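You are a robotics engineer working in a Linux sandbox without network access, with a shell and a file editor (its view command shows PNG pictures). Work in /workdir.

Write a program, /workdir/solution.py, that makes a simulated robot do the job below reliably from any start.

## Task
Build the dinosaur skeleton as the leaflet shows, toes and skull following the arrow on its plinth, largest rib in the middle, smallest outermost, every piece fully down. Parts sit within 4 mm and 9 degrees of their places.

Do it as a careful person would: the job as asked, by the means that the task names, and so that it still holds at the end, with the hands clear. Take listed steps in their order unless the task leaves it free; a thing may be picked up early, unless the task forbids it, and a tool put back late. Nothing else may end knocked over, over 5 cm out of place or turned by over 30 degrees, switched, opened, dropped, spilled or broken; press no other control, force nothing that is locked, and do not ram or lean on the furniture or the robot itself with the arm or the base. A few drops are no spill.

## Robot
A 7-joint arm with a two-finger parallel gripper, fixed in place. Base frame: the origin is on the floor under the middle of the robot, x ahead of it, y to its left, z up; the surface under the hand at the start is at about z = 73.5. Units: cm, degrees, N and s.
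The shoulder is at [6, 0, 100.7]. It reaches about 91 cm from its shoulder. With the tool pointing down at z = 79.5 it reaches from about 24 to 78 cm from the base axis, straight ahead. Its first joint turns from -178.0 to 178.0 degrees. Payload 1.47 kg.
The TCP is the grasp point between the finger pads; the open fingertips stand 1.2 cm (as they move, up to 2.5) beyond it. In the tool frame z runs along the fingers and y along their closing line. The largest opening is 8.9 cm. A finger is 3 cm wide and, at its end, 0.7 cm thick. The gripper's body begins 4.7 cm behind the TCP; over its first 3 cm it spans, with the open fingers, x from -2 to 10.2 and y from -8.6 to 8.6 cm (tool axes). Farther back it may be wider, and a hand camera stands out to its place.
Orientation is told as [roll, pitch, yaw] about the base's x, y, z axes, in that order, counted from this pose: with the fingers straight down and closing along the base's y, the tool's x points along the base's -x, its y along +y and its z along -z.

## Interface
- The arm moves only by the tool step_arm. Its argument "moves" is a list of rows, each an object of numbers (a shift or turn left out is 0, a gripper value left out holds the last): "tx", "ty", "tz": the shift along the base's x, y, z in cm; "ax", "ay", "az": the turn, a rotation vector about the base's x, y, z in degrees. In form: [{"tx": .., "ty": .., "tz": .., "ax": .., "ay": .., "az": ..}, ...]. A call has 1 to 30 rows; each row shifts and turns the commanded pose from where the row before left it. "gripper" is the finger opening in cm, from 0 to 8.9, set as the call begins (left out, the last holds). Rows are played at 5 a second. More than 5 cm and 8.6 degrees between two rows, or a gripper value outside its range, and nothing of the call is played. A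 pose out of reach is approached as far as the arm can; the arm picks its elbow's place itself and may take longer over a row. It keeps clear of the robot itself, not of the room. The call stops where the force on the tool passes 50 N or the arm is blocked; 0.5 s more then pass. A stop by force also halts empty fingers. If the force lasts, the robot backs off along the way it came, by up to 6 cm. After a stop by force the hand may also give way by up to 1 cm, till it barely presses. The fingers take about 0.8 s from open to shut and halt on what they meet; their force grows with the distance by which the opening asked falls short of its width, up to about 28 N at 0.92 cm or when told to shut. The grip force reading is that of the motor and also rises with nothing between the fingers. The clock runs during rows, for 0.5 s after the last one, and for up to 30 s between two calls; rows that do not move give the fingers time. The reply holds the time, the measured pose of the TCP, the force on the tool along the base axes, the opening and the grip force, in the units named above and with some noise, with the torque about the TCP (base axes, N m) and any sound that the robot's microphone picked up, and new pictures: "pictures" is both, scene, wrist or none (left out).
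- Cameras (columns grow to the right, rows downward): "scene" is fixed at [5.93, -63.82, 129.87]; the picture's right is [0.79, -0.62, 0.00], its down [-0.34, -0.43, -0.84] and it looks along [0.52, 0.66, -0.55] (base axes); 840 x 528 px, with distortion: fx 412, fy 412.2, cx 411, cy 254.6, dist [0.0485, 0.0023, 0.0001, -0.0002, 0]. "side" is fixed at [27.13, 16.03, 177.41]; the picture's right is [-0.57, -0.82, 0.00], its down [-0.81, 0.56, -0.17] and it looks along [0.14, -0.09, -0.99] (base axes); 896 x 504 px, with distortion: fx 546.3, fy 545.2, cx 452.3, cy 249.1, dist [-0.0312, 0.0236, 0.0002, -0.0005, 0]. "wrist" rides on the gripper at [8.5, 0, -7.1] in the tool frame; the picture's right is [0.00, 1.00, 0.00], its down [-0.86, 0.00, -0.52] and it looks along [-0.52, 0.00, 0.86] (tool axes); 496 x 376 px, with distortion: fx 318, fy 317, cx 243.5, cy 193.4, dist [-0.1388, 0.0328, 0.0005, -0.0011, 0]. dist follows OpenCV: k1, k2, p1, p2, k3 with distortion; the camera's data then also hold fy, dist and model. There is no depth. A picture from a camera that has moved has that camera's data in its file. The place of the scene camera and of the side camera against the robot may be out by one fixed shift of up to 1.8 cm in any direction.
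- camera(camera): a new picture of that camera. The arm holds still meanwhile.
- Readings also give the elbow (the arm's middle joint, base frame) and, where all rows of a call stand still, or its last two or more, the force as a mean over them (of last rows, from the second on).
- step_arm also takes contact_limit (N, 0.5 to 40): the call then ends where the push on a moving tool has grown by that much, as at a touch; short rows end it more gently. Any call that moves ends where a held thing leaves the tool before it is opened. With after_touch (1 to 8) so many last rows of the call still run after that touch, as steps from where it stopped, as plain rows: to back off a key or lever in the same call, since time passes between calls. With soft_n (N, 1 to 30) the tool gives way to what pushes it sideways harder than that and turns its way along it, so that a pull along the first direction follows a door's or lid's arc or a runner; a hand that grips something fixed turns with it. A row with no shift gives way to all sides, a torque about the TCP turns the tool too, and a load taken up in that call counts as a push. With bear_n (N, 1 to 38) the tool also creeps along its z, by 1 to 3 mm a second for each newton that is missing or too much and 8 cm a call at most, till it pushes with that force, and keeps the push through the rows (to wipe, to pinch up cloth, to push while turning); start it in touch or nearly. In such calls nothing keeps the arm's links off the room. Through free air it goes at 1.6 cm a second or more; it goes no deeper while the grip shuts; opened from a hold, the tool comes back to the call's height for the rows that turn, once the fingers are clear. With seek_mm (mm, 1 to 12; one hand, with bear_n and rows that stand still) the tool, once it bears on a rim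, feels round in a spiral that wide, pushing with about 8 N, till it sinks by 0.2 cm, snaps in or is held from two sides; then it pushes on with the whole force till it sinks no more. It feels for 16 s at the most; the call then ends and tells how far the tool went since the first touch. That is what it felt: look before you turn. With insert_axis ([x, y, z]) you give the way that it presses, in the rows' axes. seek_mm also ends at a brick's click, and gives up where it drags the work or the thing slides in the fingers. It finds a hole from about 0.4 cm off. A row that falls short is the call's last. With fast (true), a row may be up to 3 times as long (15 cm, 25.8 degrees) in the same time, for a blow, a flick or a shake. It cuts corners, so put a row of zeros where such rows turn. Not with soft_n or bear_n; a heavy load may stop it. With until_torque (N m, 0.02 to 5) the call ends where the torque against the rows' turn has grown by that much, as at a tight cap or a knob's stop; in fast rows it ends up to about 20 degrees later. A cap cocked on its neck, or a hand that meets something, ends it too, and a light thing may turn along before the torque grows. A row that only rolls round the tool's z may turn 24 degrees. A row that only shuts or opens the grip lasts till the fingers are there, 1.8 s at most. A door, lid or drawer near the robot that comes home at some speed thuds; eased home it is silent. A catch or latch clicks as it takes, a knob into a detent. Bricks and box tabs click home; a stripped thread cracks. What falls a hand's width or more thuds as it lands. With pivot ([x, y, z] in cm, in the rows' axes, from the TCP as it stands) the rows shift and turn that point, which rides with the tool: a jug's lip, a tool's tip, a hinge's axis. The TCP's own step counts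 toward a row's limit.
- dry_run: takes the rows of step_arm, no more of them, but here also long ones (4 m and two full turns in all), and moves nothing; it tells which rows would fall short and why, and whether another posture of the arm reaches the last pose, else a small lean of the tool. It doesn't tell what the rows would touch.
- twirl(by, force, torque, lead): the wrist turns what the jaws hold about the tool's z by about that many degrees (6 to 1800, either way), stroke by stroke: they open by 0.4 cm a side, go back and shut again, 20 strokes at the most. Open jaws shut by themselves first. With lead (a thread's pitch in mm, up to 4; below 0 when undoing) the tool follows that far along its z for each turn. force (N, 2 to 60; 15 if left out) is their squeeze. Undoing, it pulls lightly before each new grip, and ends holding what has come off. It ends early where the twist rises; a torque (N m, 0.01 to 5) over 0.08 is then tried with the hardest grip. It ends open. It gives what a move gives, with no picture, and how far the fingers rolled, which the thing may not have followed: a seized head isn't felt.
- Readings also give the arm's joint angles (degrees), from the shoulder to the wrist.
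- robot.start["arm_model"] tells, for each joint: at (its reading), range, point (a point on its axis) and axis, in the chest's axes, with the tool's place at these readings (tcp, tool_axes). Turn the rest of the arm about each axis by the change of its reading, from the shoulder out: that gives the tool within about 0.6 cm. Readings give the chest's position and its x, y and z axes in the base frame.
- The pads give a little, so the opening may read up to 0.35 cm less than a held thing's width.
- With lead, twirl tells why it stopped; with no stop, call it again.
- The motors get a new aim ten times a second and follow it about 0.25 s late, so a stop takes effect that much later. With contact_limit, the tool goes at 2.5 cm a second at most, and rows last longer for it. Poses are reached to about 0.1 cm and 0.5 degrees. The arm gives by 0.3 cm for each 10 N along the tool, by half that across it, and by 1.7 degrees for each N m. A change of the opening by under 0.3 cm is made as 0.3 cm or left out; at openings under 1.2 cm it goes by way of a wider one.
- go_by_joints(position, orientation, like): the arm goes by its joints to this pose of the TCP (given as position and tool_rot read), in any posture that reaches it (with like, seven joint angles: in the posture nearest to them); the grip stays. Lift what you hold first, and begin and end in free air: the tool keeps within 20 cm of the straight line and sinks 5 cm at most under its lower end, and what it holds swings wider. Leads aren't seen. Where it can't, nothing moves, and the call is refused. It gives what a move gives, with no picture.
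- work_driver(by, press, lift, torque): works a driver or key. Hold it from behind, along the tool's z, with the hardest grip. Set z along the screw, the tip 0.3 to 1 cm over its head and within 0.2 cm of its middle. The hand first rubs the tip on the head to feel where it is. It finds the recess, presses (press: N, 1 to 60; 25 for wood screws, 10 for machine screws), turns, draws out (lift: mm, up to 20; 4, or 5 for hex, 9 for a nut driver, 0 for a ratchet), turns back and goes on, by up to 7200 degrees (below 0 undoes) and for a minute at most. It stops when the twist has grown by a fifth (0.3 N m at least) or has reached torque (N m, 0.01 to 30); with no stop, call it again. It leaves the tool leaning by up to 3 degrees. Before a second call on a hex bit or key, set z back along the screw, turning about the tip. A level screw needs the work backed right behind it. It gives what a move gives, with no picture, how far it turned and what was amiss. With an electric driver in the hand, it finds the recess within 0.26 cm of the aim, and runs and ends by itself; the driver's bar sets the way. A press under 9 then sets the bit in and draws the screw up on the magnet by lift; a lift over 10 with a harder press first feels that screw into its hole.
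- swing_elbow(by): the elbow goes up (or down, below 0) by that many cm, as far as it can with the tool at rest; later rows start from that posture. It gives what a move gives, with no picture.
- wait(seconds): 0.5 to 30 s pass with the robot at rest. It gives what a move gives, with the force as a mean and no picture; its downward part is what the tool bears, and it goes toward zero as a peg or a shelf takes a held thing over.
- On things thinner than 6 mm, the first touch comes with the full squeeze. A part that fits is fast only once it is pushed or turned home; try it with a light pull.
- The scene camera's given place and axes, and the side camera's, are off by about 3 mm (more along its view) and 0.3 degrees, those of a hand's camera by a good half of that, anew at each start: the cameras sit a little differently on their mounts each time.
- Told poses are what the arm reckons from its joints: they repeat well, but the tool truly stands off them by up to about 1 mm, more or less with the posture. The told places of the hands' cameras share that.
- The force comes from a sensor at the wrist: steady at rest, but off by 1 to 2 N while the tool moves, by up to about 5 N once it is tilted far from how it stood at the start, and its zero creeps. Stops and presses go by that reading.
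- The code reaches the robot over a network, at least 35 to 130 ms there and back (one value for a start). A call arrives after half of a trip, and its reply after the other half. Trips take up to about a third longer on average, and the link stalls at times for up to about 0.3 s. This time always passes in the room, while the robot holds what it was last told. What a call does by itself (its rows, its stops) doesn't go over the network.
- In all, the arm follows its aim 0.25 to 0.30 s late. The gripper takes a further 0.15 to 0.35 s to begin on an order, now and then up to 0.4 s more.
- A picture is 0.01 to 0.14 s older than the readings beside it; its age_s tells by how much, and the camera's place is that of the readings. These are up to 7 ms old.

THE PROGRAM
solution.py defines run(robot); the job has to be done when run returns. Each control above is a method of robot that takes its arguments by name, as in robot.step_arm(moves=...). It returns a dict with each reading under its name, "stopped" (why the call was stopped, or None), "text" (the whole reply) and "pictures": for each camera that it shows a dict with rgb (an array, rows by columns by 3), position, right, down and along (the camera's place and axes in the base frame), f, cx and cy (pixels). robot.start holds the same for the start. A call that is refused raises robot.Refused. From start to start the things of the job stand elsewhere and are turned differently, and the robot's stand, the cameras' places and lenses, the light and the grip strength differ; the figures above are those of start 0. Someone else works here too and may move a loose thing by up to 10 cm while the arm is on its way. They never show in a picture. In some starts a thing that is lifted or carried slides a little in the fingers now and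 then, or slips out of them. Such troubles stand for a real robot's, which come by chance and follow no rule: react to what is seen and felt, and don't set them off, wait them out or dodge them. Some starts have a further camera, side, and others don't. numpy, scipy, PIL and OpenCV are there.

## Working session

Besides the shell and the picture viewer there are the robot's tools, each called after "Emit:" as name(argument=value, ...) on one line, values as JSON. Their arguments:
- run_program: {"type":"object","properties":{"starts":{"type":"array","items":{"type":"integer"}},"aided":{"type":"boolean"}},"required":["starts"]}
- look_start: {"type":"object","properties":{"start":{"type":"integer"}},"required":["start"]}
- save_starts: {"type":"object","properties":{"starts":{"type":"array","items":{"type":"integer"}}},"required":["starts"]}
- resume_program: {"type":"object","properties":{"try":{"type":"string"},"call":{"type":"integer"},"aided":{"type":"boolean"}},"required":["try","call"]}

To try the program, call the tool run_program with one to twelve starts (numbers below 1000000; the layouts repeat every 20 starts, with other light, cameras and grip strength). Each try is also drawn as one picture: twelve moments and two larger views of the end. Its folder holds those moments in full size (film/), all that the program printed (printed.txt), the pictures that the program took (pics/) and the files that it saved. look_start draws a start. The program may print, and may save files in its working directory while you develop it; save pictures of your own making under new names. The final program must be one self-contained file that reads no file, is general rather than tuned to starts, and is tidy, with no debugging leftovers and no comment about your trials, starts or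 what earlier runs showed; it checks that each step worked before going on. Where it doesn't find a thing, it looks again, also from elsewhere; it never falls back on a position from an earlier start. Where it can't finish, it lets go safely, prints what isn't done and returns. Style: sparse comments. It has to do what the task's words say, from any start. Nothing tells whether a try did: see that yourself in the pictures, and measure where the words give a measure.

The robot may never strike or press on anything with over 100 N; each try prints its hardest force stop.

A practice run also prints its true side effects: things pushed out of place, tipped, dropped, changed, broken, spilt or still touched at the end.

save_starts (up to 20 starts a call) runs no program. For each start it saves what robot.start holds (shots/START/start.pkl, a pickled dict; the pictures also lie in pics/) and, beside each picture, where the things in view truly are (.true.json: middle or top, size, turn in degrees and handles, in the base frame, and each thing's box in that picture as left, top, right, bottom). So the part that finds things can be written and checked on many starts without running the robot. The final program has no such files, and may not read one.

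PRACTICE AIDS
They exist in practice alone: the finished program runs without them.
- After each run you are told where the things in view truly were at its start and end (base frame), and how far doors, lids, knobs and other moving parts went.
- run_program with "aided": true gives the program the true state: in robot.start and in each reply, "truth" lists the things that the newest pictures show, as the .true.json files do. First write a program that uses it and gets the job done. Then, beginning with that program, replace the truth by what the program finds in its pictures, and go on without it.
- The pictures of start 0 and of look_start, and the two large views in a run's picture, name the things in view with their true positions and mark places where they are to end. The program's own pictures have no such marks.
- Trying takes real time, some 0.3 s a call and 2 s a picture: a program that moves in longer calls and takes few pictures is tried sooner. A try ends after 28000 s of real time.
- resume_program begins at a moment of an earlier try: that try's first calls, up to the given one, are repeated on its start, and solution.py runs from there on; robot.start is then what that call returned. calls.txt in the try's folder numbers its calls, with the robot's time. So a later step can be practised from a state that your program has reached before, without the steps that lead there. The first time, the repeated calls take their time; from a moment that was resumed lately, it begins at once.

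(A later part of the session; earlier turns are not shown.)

Emit:
run_program(starts=[100,101,104,105,107,109,112,113,117,119], aided=true)

```text
start 100: the program ran to its end; ended at 43 s after 32 calls; force stops 0; side effects: none; picture: runs/011_start100/film.png
truly, at the start (base frame, cm): dinosaur plinth middle [39.3, 2.8, 74.5], turned 2.0 degrees; thin leg middle [33.6, 29.0, 78.8], turned -87.0 degrees; thin leg middle [40.6, 29.4, 78.8], turned -87.0 degrees; thick leg middle [47.6, 29.6, 78.8], turned -87.0 degrees; thick leg middle [54.6, 29.9, 78.8], turned -87.0 degrees; cross bar middle [55.3, -20.6, 75.6], turned -98.0 degrees; cross bar middle [54.4, -27.5, 75.6], turned -98.0 degrees; backbone middle [43.5, 37.8, 81.2], turned -177.0 degrees; small rib middle [35.6, -18.0, 77.6], turned -98.0 degrees; medium rib middle [33.8, -31.9, 78.1], turned -98.0 degrees; large rib middle [44.6, -26.2, 78.7], turned -98.0 degrees; medium rib middle [45.6, -19.3, 78.1], turned -98.0 degrees; small rib middle [34.7, -24.9, 77.6], turned -98.0 degrees; tail bone middle [41.2, -32.8, 76.1], turned -98.0 degrees; tail bone middle [47.7, -33.7, 76.1], turned -98.0 degrees; skull middle [54.7, -34.0, 77.0], turned -98.0 degrees
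truly, at the end (base frame, cm): dinosaur plinth middle [39.3, 2.8, 74.5], turned 2.0 degrees; thin leg middle [33.6, 29.0, 78.8], turned -87.0 degrees; thin leg middle [40.6, 29.4, 78.8], turned -87.0 degrees; thick leg middle [47.6, 29.6, 78.8], turned -87.0 degrees; thick leg middle [54.6, 29.9, 78.8], turned -87.0 degrees; cross bar middle [55.3, -20.6, 75.6], turned -98.0 degrees; cross bar middle [54.4, -27.5, 75.6], turned -98.0 degrees; backbone middle [43.5, 37.8, 81.2], turned -177.0 degrees; small rib middle [35.6, -18.0, 77.6], turned -98.0 degrees; medium rib middle [33.8, -31.9, 78.1], turned -98.0 degrees; large rib middle [44.6, -26.2, 78.7], turned -98.0 degrees; medium rib middle [45.6, -19.3, 78.1], turned -98.0 degrees; small rib middle [34.7, -24.9, 77.6], turned -98.0 degrees; tail bone middle [41.2, -32.8, 76.1], turned -98.0 degrees; tail bone middle [47.7, -33.7, 76.1], turned -98.0 degrees; skull middle [54.7, -34.0, 77.0], turned -98.0 degrees
[2 5] [ 38.53 -32.53 112.   135.    25.     0.  ] [-45.03 -24.29   0.   120.73   0.04  58.53  -0.04] [-43.4 -24.5  -1.3 120.9  -0.9  58.4   0.7] [0.] None
[4 7] [ 52.   0. 112. 180.  25.   0.] [ -0.04 -24.27   0.   120.71   0.05  58.52  -0.05] [ -0.1 -24.3   0.3 120.7  -0.2  58.5   0.5] [0.] None
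[6 9] [  38.53   32.53  112.   -135.     25.      0.  ] [ 44.95 -24.26   0.   120.71   0.05  58.52  -0.07] [ 43.5 -24.3   1.  120.7   0.8  58.7  -0.6] [0.] None
[8 11] [  6.  46. 112. -90.  25.   0.] [ 89.93 -24.27   0.   120.72   0.06  58.52  -0.08] [ 87.3 -24.6   2.3 121.2   1.   58.3  -0.8] [0.] None
[10 13] [ 50.    23.96  96.13 137.6    0.     0.  ] [ 28.54   5.25   0.   107.48  -0.02  67.22  70.96] [ 36.8   5.3  -8.8 107.5   0.8  67.2  70.2] [0.] None
[12 18] [ 40.41  36.42  96.13 -62.4    0.     0.  ] [ 46.6    5.33   0.   107.37   0.04  67.32 -71.  ] [ 38.9   5.2   8.1 107.7  -1.   66.9 -70.1] [0.] None
[15 20] [ 35.17   6.29  89.04 -40.18   0.     0.  ] [  12.19  -31.11    0.    154.3    -0.01   56.85 -127.61] [  13.5  -31.2   -1.5  154.4   -0.6   56.8 -127.4] [0.22] None
[17 23] [  41.13    4.96   84.76 -130.18    0.      0.  ] [  8.02 -13.95   0.   148.42   0.06  45.53 -41.83] [  8.4 -13.9  -0.4 148.3   0.   45.8 -41.7] [0.] None
[19 26] [ 43.43  -0.69  89.04 139.82   0.     0.  ] [ -1.09 -14.59   0.   141.12   0.01  53.43  39.1 ] [ -2.5 -14.8   1.4 141.2   0.5  53.4  38.9] [0.] None
[21 28] [37.47  0.64 84.76 49.82  0.    0.  ] [  1.16 -22.54   0.   155.82  -0.07  46.71 131.4 ] [ -0.2 -22.5   1.5 155.7   0.5  46.8 131. ] [0.27] None
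[23 30] [39.19  4.05 88.05 94.82 26.    0.  ] [ 23.63 -15.13   0.   144.93 -28.03  62.17 124.72] [ 23.9 -15.3  -0.3 145.2 -28.3  61.9 124.8] [0.19] None
[25 33] [  38.75    2.75   96.02 -175.18   26.      0.  ] [  4.76 -53.98   0.   165.01   0.07  42.93  -0.1 ] [  4.6 -53.9   0.1 165.    0.1  43.1  -0.2] [0.13] None
[28 37] [ 41.37 -33.51  95.13  65.84   0.     0.  ] [-43.48   2.99   0.   111.88  -0.02  65.07  70.7 ] [-34.4   3.1  -9.1 111.7   0.4  65.4  70.6] [0.] None
[30 42] [  50.2   -20.51   95.13 -134.16    0.      0.  ] [-24.9    3.07   0.   111.78   0.04  65.17 -70.74] [-26.4   3.    1.6 111.8  -0.3  65.2 -70.6] [0.] None
[32 43] cpu 0.26

start 101: the program ran to its end; ended at 45 s after 32 calls; force stops 0; side effects: none; picture: runs/011_start101/film.png
truly, at the start (base frame, cm): dinosaur plinth middle [28.5, 43.8, 74.5], turned 170.0 degrees; thin leg middle [7.4, 51.1, 78.8], turned -48.0 degrees; thin leg middle [12.6, 55.8, 78.8], turned -48.0 degrees; thick leg middle [17.9, 60.4, 78.8], turned -48.0 degrees; thick leg middle [23.0, 65.1, 78.8], turned -48.0 degrees; cross bar middle [58.0, 31.9, 75.6], turned -47.0 degrees; cross bar middle [62.8, 26.7, 75.6], turned -47.0 degrees; backbone middle [9.4, 64.1, 81.2], turned -138.0 degrees; small rib middle [43.5, 18.4, 77.6], turned -47.0 degrees; medium rib middle [53.0, 8.1, 78.1], turned -47.0 degrees; large rib middle [55.6, 20.1, 78.7], turned -47.0 degrees; medium rib middle [50.8, 25.2, 78.1], turned -47.0 degrees; small rib middle [48.3, 13.3, 77.6], turned -47.0 degrees; tail bone middle [58.5, 13.2, 76.1], turned -47.0 degrees; tail bone middle [63.3, 17.6, 76.1], turned -47.0 degrees; skull middle [68.0, 22.9, 77.0], turned -47.0 degrees
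truly, at the end (base frame, cm): dinosaur plinth middle [28.5, 43.8, 74.5], turned 170.0 degrees; thin leg middle [7.4, 51.1, 78.8], turned -48.0 degrees; thin leg middle [12.6, 55.8, 78.8], turned -48.0 degrees; thick leg middle [17.9, 60.4, 78.8], turned -48.0 degrees; thick leg middle [23.0, 65.1, 78.8], turned -48.0 degrees; cross bar middle [58.0, 31.9, 75.6], turned -47.0 degrees; cross bar middle [62.8, 26.7, 75.6], turned -47.0 degrees; backbone middle [9.4, 64.1, 81.2], turned -138.0 degrees; small rib middle [43.5, 18.4, 77.6], turned -47.0 degrees; medium rib middle [53.0, 8.1, 78.1], turned -47.0 degrees; large rib middle [55.6, 20.1, 78.7], turned -47.0 degrees; medium rib middle [50.8, 25.2, 78.1], turned -47.0 degrees; small rib middle [48.3, 13.3, 77.6], turned -47.0 degrees; tail bone middle [58.5, 13.2, 76.1], turned -47.0 degrees; tail bone middle [63.3, 17.6, 76.1], turned -47.0 degrees; skull middle [68.0, 22.9, 77.0], turned -47.0 degrees
[2 5] [ 38.53 -32.53 112.   135.    25.     0.  ] [-45.01 -24.29   0.   120.75   0.01  58.55  -0.03] [-43.4 -24.2  -1.2 120.7  -0.9  58.5   0.7] [0.] None
[4 7] [ 52.   0. 112. 180.  25.   0.] [ -0.01 -24.3    0.   120.76   0.02  58.55  -0.04] [ -0.2 -24.3   0.1 120.8  -0.1  58.4   0. ] [0.] None
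[6 9] [  38.53   32.53  112.   -135.     25.      0.  ] [ 44.99 -24.31   0.   120.78   0.01  58.55  -0.03] [ 43.3 -24.5   1.5 120.9   0.6  58.5  -0.2] [0.] None
[8 12] [  6.  46. 112. -90.  25.   0.] [ 90.01 -24.32   0.   120.78   0.01  58.55  -0.02] [ 87.  -24.4   2.2 120.9   1.5  58.3  -1.1] [0.] None
[10 15] [  23.28   58.12   96.13 -179.11    0.      0.  ] [73.46 26.85  0.   77.82  0.02 75.32 72.55] [74.8 26.6 -1.8 78.1  0.9 75.1 72. ] [0.] None
[12 18] [  7.76  60.61  96.13 -19.11   0.     0.  ] [ 88.34  26.9    0.    77.73  -0.02  75.38 -72.56] [ 86.3  27.    2.9  77.5  -1.4  75.6 -71.7] [0.] None
[15 23] [23.35 42.15 89.04 17.81  0.    0.  ] [  67.64    0.8     0.    124.94   -0.03   54.25 -130.17] [  65.7    0.8    2.1  124.8   -0.1   54.3 -130. ] [0.25] None
[17 26] [ 27.63  46.5   84.76 -72.19   0.     0.  ] [ 65.05  14.35   0.   115.25  -0.01  50.42 -42.78] [ 66.7  14.4  -1.7 115.1   0.6  50.5 -42.9] [0.] None
[19 28] [  33.65   45.45   89.04 -162.19    0.      0.  ] [ 58.7   14.49   0.   107.45   0.02  58.06  40.86] [ 59.9  14.6  -1.2 107.4   0.3  58.   40.8] [0.] None
[21 31] [ 29.37  41.1   84.76 107.81   0.     0.  ] [ 60.41   7.49   0.   124.49   0.    48.   132.59] [ 62.1   7.5  -1.7 124.4   0.1  48.  132.6] [0.28] None
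[23 33] [ 27.39  44.37  88.05 152.81  26.     0.  ] [ 75.93  12.6    0.   113.83 -28.62  63.   118.42] [ 71.8  12.6   4.4 113.9 -29.9  63.2 119.3] [0.14] None
[25 36] [  28.25   43.31   96.02 -117.19   26.      0.  ] [ 62.81 -15.13   0.   140.05   0.01  29.1   -0.03] [ 61.7 -15.1   1.1 139.9   0.4  29.2  -0.3] [0.] None
[28 39] [ 59.83  13.3   95.13 122.02   0.     0.  ] [13.89 15.93  0.   95.24  0.02 68.82 71.84] [13.7 16.1  0.  95.   0.2 69.  71.6] [0.] None
[30 43] [ 53.93  27.87  95.13 -77.98   0.     0.  ] [ 30.17  15.97   0.    95.17  -0.02  68.87 -71.86] [ 28.3  16.    2.2  95.1  -0.8  68.9 -71.4] [0.] None
[32 45] cpu 0.26

start 104: the program ran to its end; ended at 47 s after 32 calls; force stops 0; side effects: none; picture: runs/011_start104/film.png
truly, at the start (base frame, cm): dinosaur plinth middle [40.2, 35.5, 74.5], turned -85.0 degrees; thin leg middle [7.4, 44.5, 78.8], turned -46.0 degrees; thin leg middle [12.4, 49.4, 78.8], turned -46.0 degrees; thick leg middle [17.6, 54.1, 78.8], turned -46.0 degrees; thick leg middle [22.6, 59.0, 78.8], turned -46.0 degrees; cross bar middle [60.1, 24.8, 75.6], turned -52.0 degrees; cross bar middle [64.4, 19.3, 75.6], turned -52.0 degrees; backbone middle [9.1, 57.7, 81.2], turned -136.0 degrees; small rib middle [44.6, 12.5, 77.6], turned -52.0 degrees; medium rib middle [53.3, 1.5, 78.1], turned -52.0 degrees; large rib middle [56.8, 13.2, 78.7], turned -52.0 degrees; medium rib middle [52.4, 18.7, 78.1], turned -52.0 degrees; small rib middle [48.9, 7.0, 77.6], turned -52.0 degrees; tail bone middle [59.2, 6.2, 76.1], turned -52.0 degrees; tail bone middle [64.2, 10.2, 76.1], turned -52.0 degrees; skull middle [69.3, 15.1, 77.0], turned -52.0 degrees
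truly, at the end (base frame, cm): dinosaur plinth middle [40.2, 35.5, 74.5], turned -85.0 degrees; thin leg middle [7.4, 44.5, 78.8], turned -46.0 degrees; thin leg middle [12.4, 49.4, 78.8], turned -46.0 degrees; thick leg middle [17.6, 54.1, 78.8], turned -46.0 degrees; thick leg middle [22.6, 59.0, 78.8], turned -46.0 degrees; cross bar middle [60.1, 24.8, 75.6], turned -52.0 degrees; cross bar middle [64.4, 19.3, 75.6], turned -52.0 degrees; backbone middle [9.1, 57.7, 81.2], turned -136.0 degrees; small rib middle [44.6, 12.5, 77.6], turned -52.0 degrees; medium rib middle [53.3, 1.5, 78.1], turned -52.0 degrees; large rib middle [56.8, 13.2, 78.7], turned -52.0 degrees; medium rib middle [52.4, 18.7, 78.1], turned -52.0 degrees; small rib middle [48.9, 7.0, 77.6], turned -52.0 degrees; tail bone middle [59.2, 6.2, 76.1], turned -52.0 degrees; tail bone middle [64.2, 10.2, 76.1], turned -52.0 degrees; skull middle [69.3, 15.1, 77.0], turned -52.0 degrees
[2 5] [ 38.53 -32.53 112.   135.    25.     0.  ] [-45.01 -24.35   0.   120.77   0.    58.6    0.03] [-43.  -24.5  -1.7 121.   -0.8  58.3   0.6] [0.] None
[4 8] [ 52.   0. 112. 180.  25.   0.] [  0.   -24.34   0.   120.76  -0.01  58.6    0.05] [ -0.2 -24.5   0.  121.    0.1  58.3  -0.2] [0.] None
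[6 10] [  38.53   32.53  112.   -135.     25.      0.  ] [ 45.01 -24.32   0.   120.75  -0.01  58.59   0.05] [ 43.6 -24.4   1.1 120.9   0.7  58.6  -0.5] [0.] None
[8 12] [  6.  46. 112. -90.  25.   0.] [ 90.   -24.3    0.   120.73  -0.01  58.59   0.05] [ 87.4 -24.3   2.  120.8   1.2  58.6  -1.1] [0.] None
[10 16] [  23.08   51.67   96.13 -179.97    0.      0.  ] [71.72 13.66  0.   96.64  0.01 69.71 71.73] [71.7 13.5  0.  96.9  0.  69.4 71.8] [0.] None
[12 19] [  7.6   54.4   96.13 -19.97   0.     0.  ] [ 88.32  13.66   0.    96.64  -0.02  69.71 -71.66] [ 85.3  13.5   3.5  96.9  -1.   69.4 -70.9] [0.] None
[15 23] [34.79 35.4  89.04  1.08  0.    0.  ] [  50.88    0.87    0.    124.82   -0.02   54.31 -130.16] [  58.7    0.7   -7.6  125.    -0.1   54.  -129.9] [0.25] None
[17 26] [ 40.15  38.33  84.76 -88.92   0.     0.  ] [ 48.31  14.42   0.   115.1   -0.02  50.49 -42.73] [ 46.7  14.6   1.8 114.9  -0.6  50.6 -42.4] [0.] None
[19 28] [  45.61   35.6    89.04 -178.92    0.      0.  ] [ 41.96  14.61   0.   107.24   0.    58.16  40.91] [ 42.8  14.6  -0.8 107.3   0.2  58.1  40.7] [0.] None
[21 31] [40.25 32.67 84.76 91.08  0.    0.  ] [ 43.66   7.58   0.   124.33   0.01  48.09 132.6 ] [ 45.9   7.6  -2.1 124.3   0.1  48.1 132.6] [0.28] None
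[23 34] [ 39.3   36.37  88.05 136.08  26.     0.  ] [ 59.19  12.71   0.   113.63 -28.6   63.09 118.42] [ 55.7  12.8   3.7 113.4 -29.3  63.6 119. ] [0.14] None
[25 37] [  39.81   35.1    96.02 -133.92   26.      0.  ] [ 46.08 -15.06   0.   139.95   0.    29.13   0.03] [ 45.  -14.9   1.  139.9   0.4  29.2  -0.3] [0.] None
[28 41] [ 60.08   5.96  95.13 114.61   0.     0.  ] [ 6.29 13.89  0.   97.97  0.01 68.14 71.72] [ 6.8 13.9 -0.5 97.9  0.1 68.1 71.7] [0.] None
[30 46] [ 56.12  21.17  95.13 -85.39   0.     0.  ] [ 22.9   13.89   0.    97.97  -0.02  68.14 -71.66] [ 18.5  13.9   4.9  98.   -1.2  68.2 -70.9] [0.] None
[32 47] cpu 0.26

start 105: the program ran to its end; ended at 43 s after 32 calls; force stops 0; side effects: none; picture: runs/011_start105/film.png
truly, at the start (base frame, cm): dinosaur plinth middle [35.7, 26.3, 74.5], turned 117.0 degrees; thin leg middle [11.4, 42.7, 78.8], turned -53.0 degrees; thin leg middle [17.0, 46.9, 78.8], turned -53.0 degrees; thick leg middle [22.6, 51.0, 78.8], turned -53.0 degrees; thick leg middle [28.2, 55.2, 78.8], turned -53.0 degrees; cross bar middle [63.3, 19.6, 75.6], turned -50.0 degrees; cross bar middle [67.8, 14.2, 75.6], turned -50.0 degrees; backbone middle [14.6, 55.5, 81.2], turned -143.0 degrees; small rib middle [48.1, 6.9, 77.6], turned -50.0 degrees; medium rib middle [57.1, -3.9, 78.1], turned -50.0 degrees; large rib middle [60.3, 7.9, 78.7], turned -50.0 degrees; medium rib middle [55.8, 13.3, 78.1], turned -50.0 degrees; small rib middle [52.6, 1.5, 77.6], turned -50.0 degrees; tail bone middle [62.8, 1.0, 76.1], turned -50.0 degrees; tail bone middle [67.8, 5.1, 76.1], turned -50.0 degrees; skull middle [72.8, 10.1, 77.0], turned -50.0 degrees
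truly, at the end (base frame, cm): dinosaur plinth middle [35.7, 26.3, 74.5], turned 117.0 degrees; thin leg middle [11.4, 42.7, 78.8], turned -53.0 degrees; thin leg middle [17.0, 46.9, 78.8], turned -53.0 degrees; thick leg middle [22.6, 51.0, 78.8], turned -53.0 degrees; thick leg middle [28.2, 55.2, 78.8], turned -53.0 degrees; cross bar middle [63.3, 19.6, 75.6], turned -50.0 degrees; cross bar middle [67.8, 14.2, 75.6], turned -50.0 degrees; backbone middle [14.6, 55.5, 81.2], turned -143.0 degrees; small rib middle [48.1, 6.9, 77.6], turned -50.0 degrees; medium rib middle [57.1, -3.9, 78.1], turned -50.0 degrees; large rib middle [60.3, 7.9, 78.7], turned -50.0 degrees; medium rib middle [55.8, 13.3, 78.1], turned -50.0 degrees; small rib middle [52.6, 1.5, 77.6], turned -50.0 degrees; tail bone middle [62.8, 1.0, 76.1], turned -50.0 degrees; tail bone middle [67.8, 5.1, 76.1], turned -50.0 degrees; skull middle [72.8, 10.1, 77.0], turned -50.0 degrees
[2 5] [ 38.53 -32.53 112.   135.    25.     0.  ] [-45.03 -24.29   0.   120.75   0.02  58.56  -0.02] [-42.8 -24.3  -1.8 120.6  -1.   58.6   0.6] [0.] None
[4 6] [ 52.   0. 112. 180.  25.   0.] [ -0.02 -24.29   0.   120.75   0.01  58.56  -0.  ] [  0.1 -24.1   0.2 120.5  -0.3  58.8   0.2] [0.] None
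[6 8] [  38.53   32.53  112.   -135.     25.      0.  ] [ 44.99 -24.29   0.   120.75   0.01  58.56   0.01] [ 43.3 -24.2   1.5 120.6   0.8  58.6  -0.4] [0.] None
[8 11] [  6.  46. 112. -90.  25.   0.] [ 90.   -24.27   0.   120.74   0.01  58.56   0.02] [ 87.  -24.2   2.3 120.6   1.4  58.7  -1. ] [0.] None
[10 14] [ 27.82  48.04  96.13 174.15   0.     0.  ] [ 65.56  10.37   0.   101.05   0.02  68.59  71.42] [ 67.5  10.2  -2.1 101.2   0.6  68.4  70.9] [0.] None
[12 18] [ 12.69  52.33  96.13 -25.85   0.     0.  ] [ 82.73  10.41   0.   100.99  -0.02  68.61 -71.39] [ 79.6  10.4   3.5 100.9  -0.8  68.8 -71.1] [0.] None
[15 21] [30.3  26.63 89.04 -3.46  0.    0.  ] [  47.65  -17.38    0.    143.68   -0.03   53.69 -128.85] [  47.8  -17.7   -0.1  143.9   -0.1   53.5 -128.7] [0.24] None
[17 24] [ 35.87  29.13  84.76 -93.46   0.     0.  ] [ 44.28  -2.16   0.   136.24  -0.01  45.94 -42.22] [ 37.7  -2.2   6.7 136.2   0.2  46.1 -42.2] [0.] None
[19 26] [ 41.1   25.97  89.04 176.54   0.     0.  ] [ 36.49  -2.7    0.   128.97   0.02  53.75  39.96] [ 31.   -2.8   5.5 129.    0.5  53.7  39.8] [0.] None
[21 29] [35.53 23.47 84.76 86.54  0.    0.  ] [ 38.49  -9.6    0.   144.24   0.02  45.34 131.96] [ 33.4  -9.8   5.2 144.4   1.1  45.2 131.1] [0.27] None
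[23 31] [ 34.87  27.24  88.05 131.54  26.     0.  ] [ 57.45  -3.74   0.   133.64 -28.79  61.01 122.53] [ 54.6  -3.7   2.9 133.5 -28.5  61.  122.5] [0.17] None
[25 34] [  35.28   25.93   96.02 -138.46   26.      0.  ] [ 41.52 -36.47   0.   156.23   0.03  34.26  -0.01] [ 41.3 -36.8   0.3 156.4   0.3  34.3  -0.3] [0.] None
[28 38] [ 62.78   0.35  95.13 108.31   0.     0.  ] [ 0.33 18.64  0.   91.47  0.02 69.89 72.04] [ 1.  18.6 -0.9 91.5  0.4 69.9 71.8] [0.] None
[30 42] [ 60.51  15.9   95.13 -91.69   0.     0.  ] [ 16.27  18.69   0.    91.4   -0.02  69.92 -72.01] [ 14.5  18.5   2.2  91.6  -0.9  69.9 -71.4] [0.] None
[32 43] cpu 0.26

start 107: the program ran to its end; ended at 46 s after 32 calls; force stops 0; side effects: none; picture: runs/011_start107/film.png
truly, at the start (base frame, cm): dinosaur plinth middle [35.0, 46.2, 74.5], turned -146.0 degrees; thin leg middle [14.7, 52.7, 78.8], turned -36.0 degrees; thin leg middle [18.8, 58.4, 78.8], turned -36.0 degrees; thick leg middle [23.0, 64.0, 78.8], turned -36.0 degrees; thick leg middle [27.1, 69.7, 78.8], turned -36.0 degrees; cross bar middle [62.7, 35.4, 75.6], turned -43.0 degrees; cross bar middle [67.9, 30.7, 75.6], turned -43.0 degrees; backbone middle [14.0, 66.0, 81.2], turned -126.0 degrees; small rib middle [49.3, 20.8, 77.6], turned -43.0 degrees; medium rib middle [59.6, 11.4, 78.1], turned -43.0 degrees; large rib middle [61.3, 23.5, 78.7], turned -43.0 degrees; medium rib middle [56.1, 28.2, 78.1], turned -43.0 degrees; small rib middle [54.5, 16.1, 77.6], turned -43.0 degrees; tail bone middle [64.7, 16.9, 76.1], turned -43.0 degrees; tail bone middle [69.1, 21.7, 76.1], turned -43.0 degrees; skull middle [73.4, 27.3, 77.0], turned -43.0 degrees
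truly, at the end (base frame, cm): dinosaur plinth middle [35.0, 46.2, 74.5], turned -146.0 degrees; thin leg middle [14.7, 52.7, 78.8], turned -36.0 degrees; thin leg middle [18.8, 58.4, 78.8], turned -36.0 degrees; thick leg middle [23.0, 64.0, 78.8], turned -36.0 degrees; thick leg middle [27.1, 69.7, 78.8], turned -36.0 degrees; cross bar middle [62.7, 35.4, 75.6], turned -43.0 degrees; cross bar middle [67.9, 30.7, 75.6], turned -43.0 degrees; backbone middle [14.0, 66.0, 81.2], turned -126.0 degrees; small rib middle [49.3, 20.8, 77.6], turned -43.0 degrees; medium rib middle [59.6, 11.4, 78.1], turned -43.0 degrees; large rib middle [61.3, 23.5, 78.7], turned -43.0 degrees; medium rib middle [56.1, 28.2, 78.1], turned -43.0 degrees; small rib middle [54.5, 16.1, 77.6], turned -43.0 degrees; tail bone middle [64.7, 16.9, 76.1], turned -43.0 degrees; tail bone middle [69.1, 21.7, 76.1], turned -43.0 degrees; skull middle [73.4, 27.3, 77.0], turned -43.0 degrees
[2 5] [ 38.53 -32.53 112.   135.    25.     0.  ] [-44.95 -24.26   0.   120.72   0.01  58.51   0.04] [-43.3 -24.3  -1.5 120.7  -0.8  58.7   0.4] [0.] None
[4 7] [ 52.   0. 112. 180.  25.   0.] [  0.03 -24.25   0.   120.71   0.02  58.51   0.02] [ -0.2 -24.1   0.1 120.5   0.   58.8  -0.1] [0.] None
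[6 10] [  38.53   32.53  112.   -135.     25.      0.  ] [ 45.   -24.26   0.   120.72   0.03  58.51  -0.01] [ 43.4 -24.2   1.1 120.5   0.8  58.8  -0.6] [0.] None
[8 12] [  6.  46. 112. -90.  25.   0.] [ 90.   -24.28   0.   120.74   0.03  58.52  -0.02] [ 87.1 -24.3   2.2 120.7   1.3  58.9  -0.9] [0.] None
[10 16] [ 28.97  60.61  96.13 176.19   0.     0.  ] [69.23 38.18  0.   59.98 -0.01 81.8  73.04] [69.3 38.3  0.2 59.6 -0.3 82.1 73.2] [0.] None
[12 19] [ 13.7   64.36  96.13 -23.81   0.     0.  ] [ 83.17  38.09   0.    60.12   0.02  81.81 -73.03] [ 81.3  38.    3.4  60.2  -2.3  81.8 -71.8] [0.] None
[15 24] [29.73 45.   89.04 12.87  0.    0.  ] [  62.17   10.3     0.    113.08   -0.01   56.65 -130.69] [  59.2   10.4    3.2  113.1   -0.9   56.6 -129.9] [0.26] None
[17 26] [ 34.37  48.96  84.76 -77.13   0.     0.  ] [ 59.91  23.68   0.   101.68   0.04  54.65 -42.97] [ 61.6  23.8  -1.8 101.4   0.9  55.  -43.4] [0.] None
[19 29] [  40.27   47.4    89.04 -167.13    0.      0.  ] [54.13 24.6   0.   92.92  0.01 62.45 41.26] [54.7 24.6 -0.7 92.9  0.3 62.5 41.2] [0.] None
[21 32] [ 35.63  43.44  84.76 102.87   0.     0.  ] [ 55.66  16.64   0.   112.03  -0.04  51.32 132.83] [ 56.8  16.5  -1.2 112.1   0.3  51.3 132.8] [0.28] None
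[23 34] [ 33.94  46.87  88.05 147.87  26.     0.  ] [ 69.92  21.91   0.   100.84 -28.06  65.82 115.67] [ 68.1  21.7   2.  101.  -28.7  66.1 116.3] [0.12] None
[25 38] [  34.7    45.73   96.02 -122.13   26.      0.  ] [ 57.89  -4.87   0.   129.75   0.03  29.1    0.  ] [ 55.4  -4.8   2.5 129.6   0.3  29.5  -0.3] [0.] None
[28 41] [ 65.6   16.78  95.13 123.01   0.     0.  ] [15.72 30.15  0.   74.4  -0.01 75.41 72.71] [15.9 30.2 -0.3 74.4  0.3 75.5 72.6] [0.] None
[30 45] [ 59.45  31.25  95.13 -76.99   0.     0.  ] [ 30.31  30.08   0.    74.5    0.02  75.44 -72.7 ] [ 29.4  30.    1.3  74.6  -0.8  75.4 -72.2] [0.] None
[32 46] cpu 0.26

start 109: the program ran to its end; ended at 43 s after 32 calls; force stops 0; side effects: none; picture: runs/011_start109/film.png
truly, at the start (base frame, cm): dinosaur plinth middle [37.5, 4.3, 74.5], turned -122.0 degrees; thin leg middle [32.9, 24.0, 78.8], turned -84.0 degrees; thin leg middle [39.9, 24.8, 78.8], turned -84.0 degrees; thick leg middle [46.8, 25.5, 78.8], turned -84.0 degrees; thick leg middle [53.8, 26.2, 78.8], turned -84.0 degrees; cross bar middle [52.9, -25.0, 75.6], turned -92.0 degrees; cross bar middle [52.6, -32.0, 75.6], turned -92.0 degrees; backbone middle [42.2, 33.4, 81.2], turned -174.0 degrees; small rib middle [33.1, -24.2, 77.6], turned -92.0 degrees; medium rib middle [32.5, -38.2, 78.1], turned -92.0 degrees; large rib middle [42.8, -31.6, 78.7], turned -92.0 degrees; medium rib middle [43.1, -24.6, 78.1], turned -92.0 degrees; small rib middle [32.8, -31.2, 77.6], turned -92.0 degrees; tail bone middle [40.0, -38.5, 76.1], turned -92.0 degrees; tail bone middle [46.5, -38.7, 76.1], turned -92.0 degrees; skull middle [53.5, -38.4, 77.0], turned -92.0 degrees
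truly, at the end (base frame, cm): dinosaur plinth middle [37.5, 4.3, 74.5], turned -122.0 degrees; thin leg middle [32.9, 24.0, 78.8], turned -84.0 degrees; thin leg middle [39.9, 24.8, 78.8], turned -84.0 degrees; thick leg middle [46.8, 25.5, 78.8], turned -84.0 degrees; thick leg middle [53.8, 26.2, 78.8], turned -84.0 degrees; cross bar middle [52.9, -25.0, 75.6], turned -92.0 degrees; cross bar middle [52.6, -32.0, 75.6], turned -92.0 degrees; backbone middle [42.2, 33.4, 81.2], turned -174.0 degrees; small rib middle [33.1, -24.2, 77.6], turned -92.0 degrees; medium rib middle [32.5, -38.2, 78.1], turned -92.0 degrees; large rib middle [42.8, -31.6, 78.7], turned -92.0 degrees; medium rib middle [43.1, -24.6, 78.1], turned -92.0 degrees; small rib middle [32.8, -31.2, 77.6], turned -92.0 degrees; tail bone middle [40.0, -38.5, 76.1], turned -92.0 degrees; tail bone middle [46.5, -38.7, 76.1], turned -92.0 degrees; skull middle [53.5, -38.4, 77.0], turned -92.0 degrees
[2 5] [ 38.53 -32.53 112.   135.    25.     0.  ] [-44.98 -24.36   0.   120.81  -0.06  58.54   0.04] [-43.3 -24.2  -1.4 120.6  -0.7  58.8   0.7] [0.] None
[4 8] [ 52.   0. 112. 180.  25.   0.] [  0.03 -24.35   0.   120.8   -0.07  58.54   0.06] [ -0.3 -24.4   0.2 120.9   0.1  58.4  -0.1] [0.] None
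[6 9] [  38.53   32.53  112.   -135.     25.      0.  ] [ 45.04 -24.33   0.   120.79  -0.07  58.54   0.07] [ 43.4 -24.3   1.2 120.7   0.8  58.8  -0.8] [0.] None
[8 12] [  6.  46. 112. -90.  25.   0.] [ 90.04 -24.32   0.   120.78  -0.07  58.54   0.06] [ 87.2 -24.2   2.1 120.6   1.4  58.8  -1.3] [0.] None
[10 14] [ 48.89  19.24  96.13 133.8    0.     0.  ] [ 24.17  -0.58   0.   114.4   -0.02  66.2   70.38] [ 28.7  -0.5  -4.7 114.3   0.   66.2  70.2] [0.] None
[12 18] [ 40.14  32.3   96.13 -66.2    0.     0.  ] [ 43.41  -0.67   0.   114.52  -0.01  66.12 -70.39] [ 36.9  -0.7   6.5 114.6  -0.2  66.  -70.5] [0.] None
[15 21] [ 33.19   7.57  89.04 -37.21   0.     0.  ] [  15.52  -35.2     0.    156.99    0.02   58.19 -127.29] [  16.6  -35.1   -1.1  157.    -0.9   58.1 -126.7] [0.22] None
[17 24] [  39.21    6.55   84.76 -127.21    0.      0.  ] [ 11.19 -17.41   0.   151.57  -0.03  45.82 -41.59] [ 10.  -17.3   1.2 151.4   0.2  46.  -42. ] [0.] None
[19 26] [ 41.81   1.03  89.04 142.79   0.     0.  ] [  1.68 -17.88   0.   144.09  -0.04  53.81  38.91] [  0.1 -18.1   1.3 144.2   0.8  53.6  38.4] [0.] None
[21 29] [35.79  2.05 84.76 52.79  0.    0.  ] [  3.91 -26.26   0.   158.65   0.01  47.64 131.1 ] [  2.5 -26.5   1.7 158.8   0.7  47.6 130.8] [0.27] None
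[23 31] [37.33  5.54 88.05 97.79 26.   -0.  ] [ 27.59 -18.2    0.   147.64 -27.6   62.88 125.25] [ 26.1 -18.1   1.5 147.6 -27.1  62.7 124.8] [0.2] None
[25 34] [  36.95    4.22   96.02 -172.21   26.      0.  ] [  7.83 -59.29   0.   167.06  -0.09  46.23   0.09] [  7.8 -59.5  -0.2 167.2   0.1  46.1  -0.1] [0.2] None
[28 38] [ 38.73 -38.46  95.13  59.35   0.     0.  ] [-49.61   6.4    0.   107.73  -0.02  65.9   71.05] [-41.9   6.5  -7.9 107.5   0.8  66.1  70.4] [0.] None
[30 42] [  48.97  -26.54   95.13 -140.65    0.      0.  ] [-31.71   6.3    0.   107.86  -0.01  65.81 -71.06] [-36.6   6.4   5.  107.7  -0.7  66.  -70.6] [0.] None
[32 43] cpu 0.25

start 112: the program ran to its end; ended at 44 s after 32 calls; force stops 0; side effects: none; picture: runs/011_start112/film.png
truly, at the start (base frame, cm): dinosaur plinth middle [30.0, 34.9, 74.5], turned -127.0 degrees; thin leg middle [5.8, 46.8, 78.8], turned -42.0 degrees; thin leg middle [10.4, 52.1, 78.8], turned -42.0 degrees; thick leg middle [15.2, 57.2, 78.8], turned -42.0 degrees; thick leg middle [19.9, 62.4, 78.8], turned -42.0 degrees; cross bar middle [53.7, 28.1, 75.6], turned -42.0 degrees; cross bar middle [58.9, 23.4, 75.6], turned -42.0 degrees; backbone middle [6.5, 60.1, 81.2], turned -132.0 degrees; small rib middle [40.5, 13.4, 77.6], turned -42.0 degrees; medium rib middle [50.9, 4.0, 78.1], turned -42.0 degrees; large rib middle [52.4, 16.1, 78.7], turned -42.0 degrees; medium rib middle [47.2, 20.8, 78.1], turned -42.0 degrees; small rib middle [45.7, 8.7, 77.6], turned -42.0 degrees; tail bone middle [55.9, 9.6, 76.1], turned -42.0 degrees; tail bone middle [60.3, 14.4, 76.1], turned -42.0 degrees; skull middle [64.5, 20.0, 77.0], turned -42.0 degrees
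truly, at the end (base frame, cm): dinosaur plinth middle [30.0, 34.9, 74.5], turned -127.0 degrees; thin leg middle [5.8, 46.8, 78.8], turned -42.0 degrees; thin leg middle [10.4, 52.1, 78.8], turned -42.0 degrees; thick leg middle [15.2, 57.2, 78.8], turned -42.0 degrees; thick leg middle [19.9, 62.4, 78.8], turned -42.0 degrees; cross bar middle [53.7, 28.1, 75.6], turned -42.0 degrees; cross bar middle [58.9, 23.4, 75.6], turned -42.0 degrees; backbone middle [6.5, 60.1, 81.2], turned -132.0 degrees; small rib middle [40.5, 13.4, 77.6], turned -42.0 degrees; medium rib middle [50.9, 4.0, 78.1], turned -42.0 degrees; large rib middle [52.4, 16.1, 78.7], turned -42.0 degrees; medium rib middle [47.2, 20.8, 78.1], turned -42.0 degrees; small rib middle [45.7, 8.7, 77.6], turned -42.0 degrees; tail bone middle [55.9, 9.6, 76.1], turned -42.0 degrees; tail bone middle [60.3, 14.4, 76.1], turned -42.0 degrees; skull middle [64.5, 20.0, 77.0], turned -42.0 degrees
[2 5] [ 38.53 -32.53 112.   135.    25.     0.  ] [-44.98 -24.31   0.   120.76  -0.05  58.49   0.04] [-43.5 -24.4  -1.3 120.8  -0.6  58.5   0.5] [0.] None
[4 7] [ 52.   0. 112. 180.  25.   0.] [  0.01 -24.32   0.   120.77  -0.05  58.49   0.04] [  0.  -24.3  -0.1 120.7   0.   58.6   0.2] [0.] None
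[6 10] [  38.53   32.53  112.   -135.     25.      0.  ] [ 45.02 -24.33   0.   120.78  -0.05  58.49   0.04] [ 43.4 -24.2   1.2 120.6   0.7  58.8  -0.7] [0.] None
[8 12] [  6.  46. 112. -90.  25.   0.] [ 90.03 -24.34   0.   120.79  -0.06  58.49   0.06] [ 87.3 -24.5   2.1 120.9   1.1  58.5  -0.7] [0.] None
[10 15] [  20.9    54.93   96.13 -177.24    0.      0.  ] [74.83 18.72  0.   89.67 -0.06 71.62 72.09] [74.4 18.5  0.4 89.9  0.2 71.4 72. ] [0.] None
[12 19] [  5.31  56.91  96.13 -17.24   0.     0.  ] [ 90.71  18.66   0.    89.77   0.04  71.51 -72.07] [ 85.7  18.8   6.1  89.6  -2.1  71.7 -70.7] [0.] None
[15 23] [24.68 33.92 89.04 10.48  0.    0.  ] [  61.14  -12.09    0.    138.74    0.07   53.35 -129.38] [  61.7  -12.    -0.5  138.7    0.1   53.2 -129.4] [0.24] None
[17 26] [ 29.49  37.68  84.76 -79.52   0.     0.  ] [ 58.08   2.49   0.   130.75   0.01  46.7  -42.4 ] [ 54.7   2.8   3.4 130.4  -0.1  47.  -42.1] [0.] None
[19 28] [  35.32   35.88   89.04 -169.52    0.      0.  ] [ 50.76   2.14   0.   123.33  -0.07  54.51  40.33] [ 51.    2.1  -0.2 123.4   0.1  54.5  40.3] [0.] None
[21 31] [ 30.51  32.12  84.76 100.48   0.     0.  ] [ 52.63  -4.59   0.   138.91  -0.02  45.74 132.17] [ 49.3  -4.5   3.4 138.9   0.3  45.5 132.1] [0.27] None
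[23 33] [ 28.97  35.61  88.05 145.48  26.     0.  ] [ 70.47   0.93   0.   128.35 -28.92  61.28 121.48] [ 56.7   1.   13.8 128.3 -28.9  61.3 121.7] [0.16] None
[25 36] [  29.69   34.44   96.02 -124.52   26.      0.  ] [ 55.5  -30.     0.   152.02  -0.09  31.92   0.09] [ 54.6 -30.1   0.8 152.1   1.   31.9  -0.9] [0.] None
[28 40] [ 56.28   9.15  95.13 119.15   0.     0.  ] [ 10.31   7.54   0.   106.29  -0.06  66.18  71.19] [ 11.1   7.6  -0.8 106.3   0.   66.1  71.2] [0.] None
[30 43] [ 51.12  24.    95.13 -80.85   0.     0.  ] [ 28.01   7.48   0.   106.37   0.04  66.09 -71.16] [ 26.8   7.4   1.3 106.5  -0.3  65.9 -71.1] [0.] None
[32 44] cpu 0.25

start 113: the program ran to its end; ended at 40 s after 32 calls; force stops 0; side effects: none; picture: runs/011_start113/film.png
truly, at the start (base frame, cm): dinosaur plinth middle [35.4, 37.8, 74.5], turned -113.0 degrees; thin leg middle [7.0, 46.7, 78.8], turned -37.0 degrees; thin leg middle [11.3, 52.3, 78.8], turned -37.0 degrees; thick leg middle [15.6, 57.8, 78.8], turned -37.0 degrees; thick leg middle [19.9, 63.3, 78.8], turned -37.0 degrees; cross bar middle [56.1, 28.5, 75.6], turned -46.0 degrees; cross bar middle [60.9, 23.4, 75.6], turned -46.0 degrees; backbone middle [6.6, 59.9, 81.2], turned -127.0 degrees; small rib middle [41.7, 14.8, 77.6], turned -46.0 degrees; medium rib middle [51.3, 4.7, 78.1], turned -46.0 degrees; large rib middle [53.8, 16.6, 78.7], turned -46.0 degrees; medium rib middle [49.0, 21.7, 78.1], turned -46.0 degrees; small rib middle [46.5, 9.7, 77.6], turned -46.0 degrees; tail bone middle [56.8, 9.8, 76.1], turned -46.0 degrees; tail bone middle [61.5, 14.3, 76.1], turned -46.0 degrees; skull middle [66.1, 19.6, 77.0], turned -46.0 degrees
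truly, at the end (base frame, cm): dinosaur plinth middle [35.4, 37.8, 74.5], turned -113.0 degrees; thin leg middle [7.0, 46.7, 78.8], turned -37.0 degrees; thin leg middle [11.3, 52.3, 78.8], turned -37.0 degrees; thick leg middle [15.6, 57.8, 78.8], turned -37.0 degrees; thick leg middle [19.9, 63.3, 78.8], turned -37.0 degrees; cross bar middle [56.1, 28.5, 75.6], turned -46.0 degrees; cross bar middle [60.9, 23.4, 75.6], turned -46.0 degrees; backbone middle [6.6, 59.9, 81.2], turned -127.0 degrees; small rib middle [41.7, 14.8, 77.6], turned -46.0 degrees; medium rib middle [51.3, 4.7, 78.1], turned -46.0 degrees; large rib middle [53.8, 16.6, 78.7], turned -46.0 degrees; medium rib middle [49.0, 21.7, 78.1], turned -46.0 degrees; small rib middle [46.5, 9.7, 77.6], turned -46.0 degrees; tail bone middle [56.8, 9.8, 76.1], turned -46.0 degrees; tail bone middle [61.5, 14.3, 76.1], turned -46.0 degrees; skull middle [66.1, 19.6, 77.0], turned -46.0 degrees
[2 5] [ 38.53 -32.53 112.   135.    25.     0.  ] [-44.94 -24.38   0.   120.8   -0.    58.57   0.02] [-42.7 -24.3  -2.  120.7  -0.8  58.7   0.7] [0.] None
[4 6] [ 52.   0. 112. 180.  25.   0.] [  0.07 -24.35   0.   120.78  -0.01  58.56   0.03] [  0.  -24.3   0.2 120.8  -0.2  58.4   0.6] [0.] None
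[6 8] [  38.53   32.53  112.   -135.     25.      0.  ] [ 45.06 -24.32   0.   120.76  -0.    58.55   0.02] [ 43.7 -24.4   1.2 120.9   0.6  58.4  -0.2] [0.] None
[8 10] [  6.  46. 112. -90.  25.   0.] [ 90.04 -24.31   0.   120.75   0.01  58.55  -0.01] [ 87.1 -24.3   2.5 120.7   1.2  58.6  -0.7] [0.] None
[10 12] [  21.51   55.25   96.13 -177.81    0.      0.  ] [74.34 19.76  0.   88.18  0.   72.03 72.11] [74.2 19.7  0.2 88.3  0.1 71.9 72.4] [0.] None
[12 16] [  5.94  57.38  96.13 -17.81   0.     0.  ] [ 90.06  19.66   0.    88.32   0.01  72.04 -72.18] [ 86.7  19.7   4.2  88.4  -1.7  72.  -70.9] [0.] None
[15 20] [30.04 37.13 89.04  7.14  0.    0.  ] [  57.06   -1.68    0.    127.76   -0.01   53.94 -130.11] [  61.1   -1.7   -4.   127.8   -0.2   53.8 -129.7] [0.25] None
[17 23] [ 35.05  40.61  84.76 -82.86   0.     0.  ] [ 54.45  11.99   0.   118.45   0.03  49.56 -42.75] [ 54.7  12.1  -0.2 118.4   0.   49.5 -42.5] [0.] None
[19 25] [  40.76   38.47   89.04 -172.86    0.      0.  ] [ 47.94  12.1    0.   110.66   0.01  57.22  40.75] [ 48.1  12.1  -0.1 110.8  -0.2  57.   41.2] [0.] None
[21 28] [35.75 34.99 84.76 97.14  0.    0.  ] [ 49.62   5.23   0.   127.32  -0.03  47.43 132.46] [ 54.    5.3  -4.3 127.3   0.4  47.6 132.3] [0.28] None
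[23 29] [ 34.41  38.57  88.05 142.14  26.     0.  ] [ 65.57  10.4    0.   116.69 -28.73  62.54 119.02] [ 63.3  10.4   2.6 116.7 -29.2  62.8 119.6] [0.14] None
[25 32] [  35.06   37.36   96.02 -127.86   26.      0.  ] [ 52.18 -17.89   0.   142.51   0.01  29.37  -0.01] [ 52.2 -17.8   0.  142.4   0.4  29.5  -0.2] [0.] None
[28 36] [ 57.68   9.66  95.13 119.21   0.     0.  ] [ 10.63  10.37   0.   102.65   0.    66.96  71.38] [ 12.   10.3  -1.5 102.8   0.3  66.8  71.1] [0.] None
[30 39] [ 52.5   24.5   95.13 -80.79   0.     0.  ] [ 27.8   10.27   0.   102.77   0.01  66.98 -71.45] [ 27.2  10.2   0.7 102.9  -0.3  66.7 -71.2] [0.] None
[32 40] cpu 0.26

start 117: the program ran to its end; ended at 44 s after 32 calls; force stops 0; side effects: none; picture: runs/011_start117/film.png
truly, at the start (base frame, cm): dinosaur plinth middle [42.0, 27.2, 74.5], turned 111.0 degrees; thin leg middle [14.1, 37.9, 78.8], turned -52.0 degrees; thin leg middle [19.6, 42.2, 78.8], turned -52.0 degrees; thick leg middle [25.2, 46.4, 78.8], turned -52.0 degrees; thick leg middle [30.7, 50.8, 78.8], turned -52.0 degrees; cross bar middle [66.4, 18.5, 75.6], turned -48.0 degrees; cross bar middle [71.2, 13.3, 75.6], turned -48.0 degrees; backbone middle [17.0, 50.8, 81.2], turned -142.0 degrees; small rib middle [51.8, 5.1, 77.6], turned -48.0 degrees; medium rib middle [61.2, -5.2, 78.1], turned -48.0 degrees; large rib middle [63.9, 6.7, 78.7], turned -48.0 degrees; medium rib middle [59.2, 11.9, 78.1], turned -48.0 degrees; small rib middle [56.5, -0.1, 77.6], turned -48.0 degrees; tail bone middle [66.8, -0.2, 76.1], turned -48.0 degrees; tail bone middle [71.6, 4.2, 76.1], turned -48.0 degrees; skull middle [76.3, 9.4, 77.0], turned -48.0 degrees
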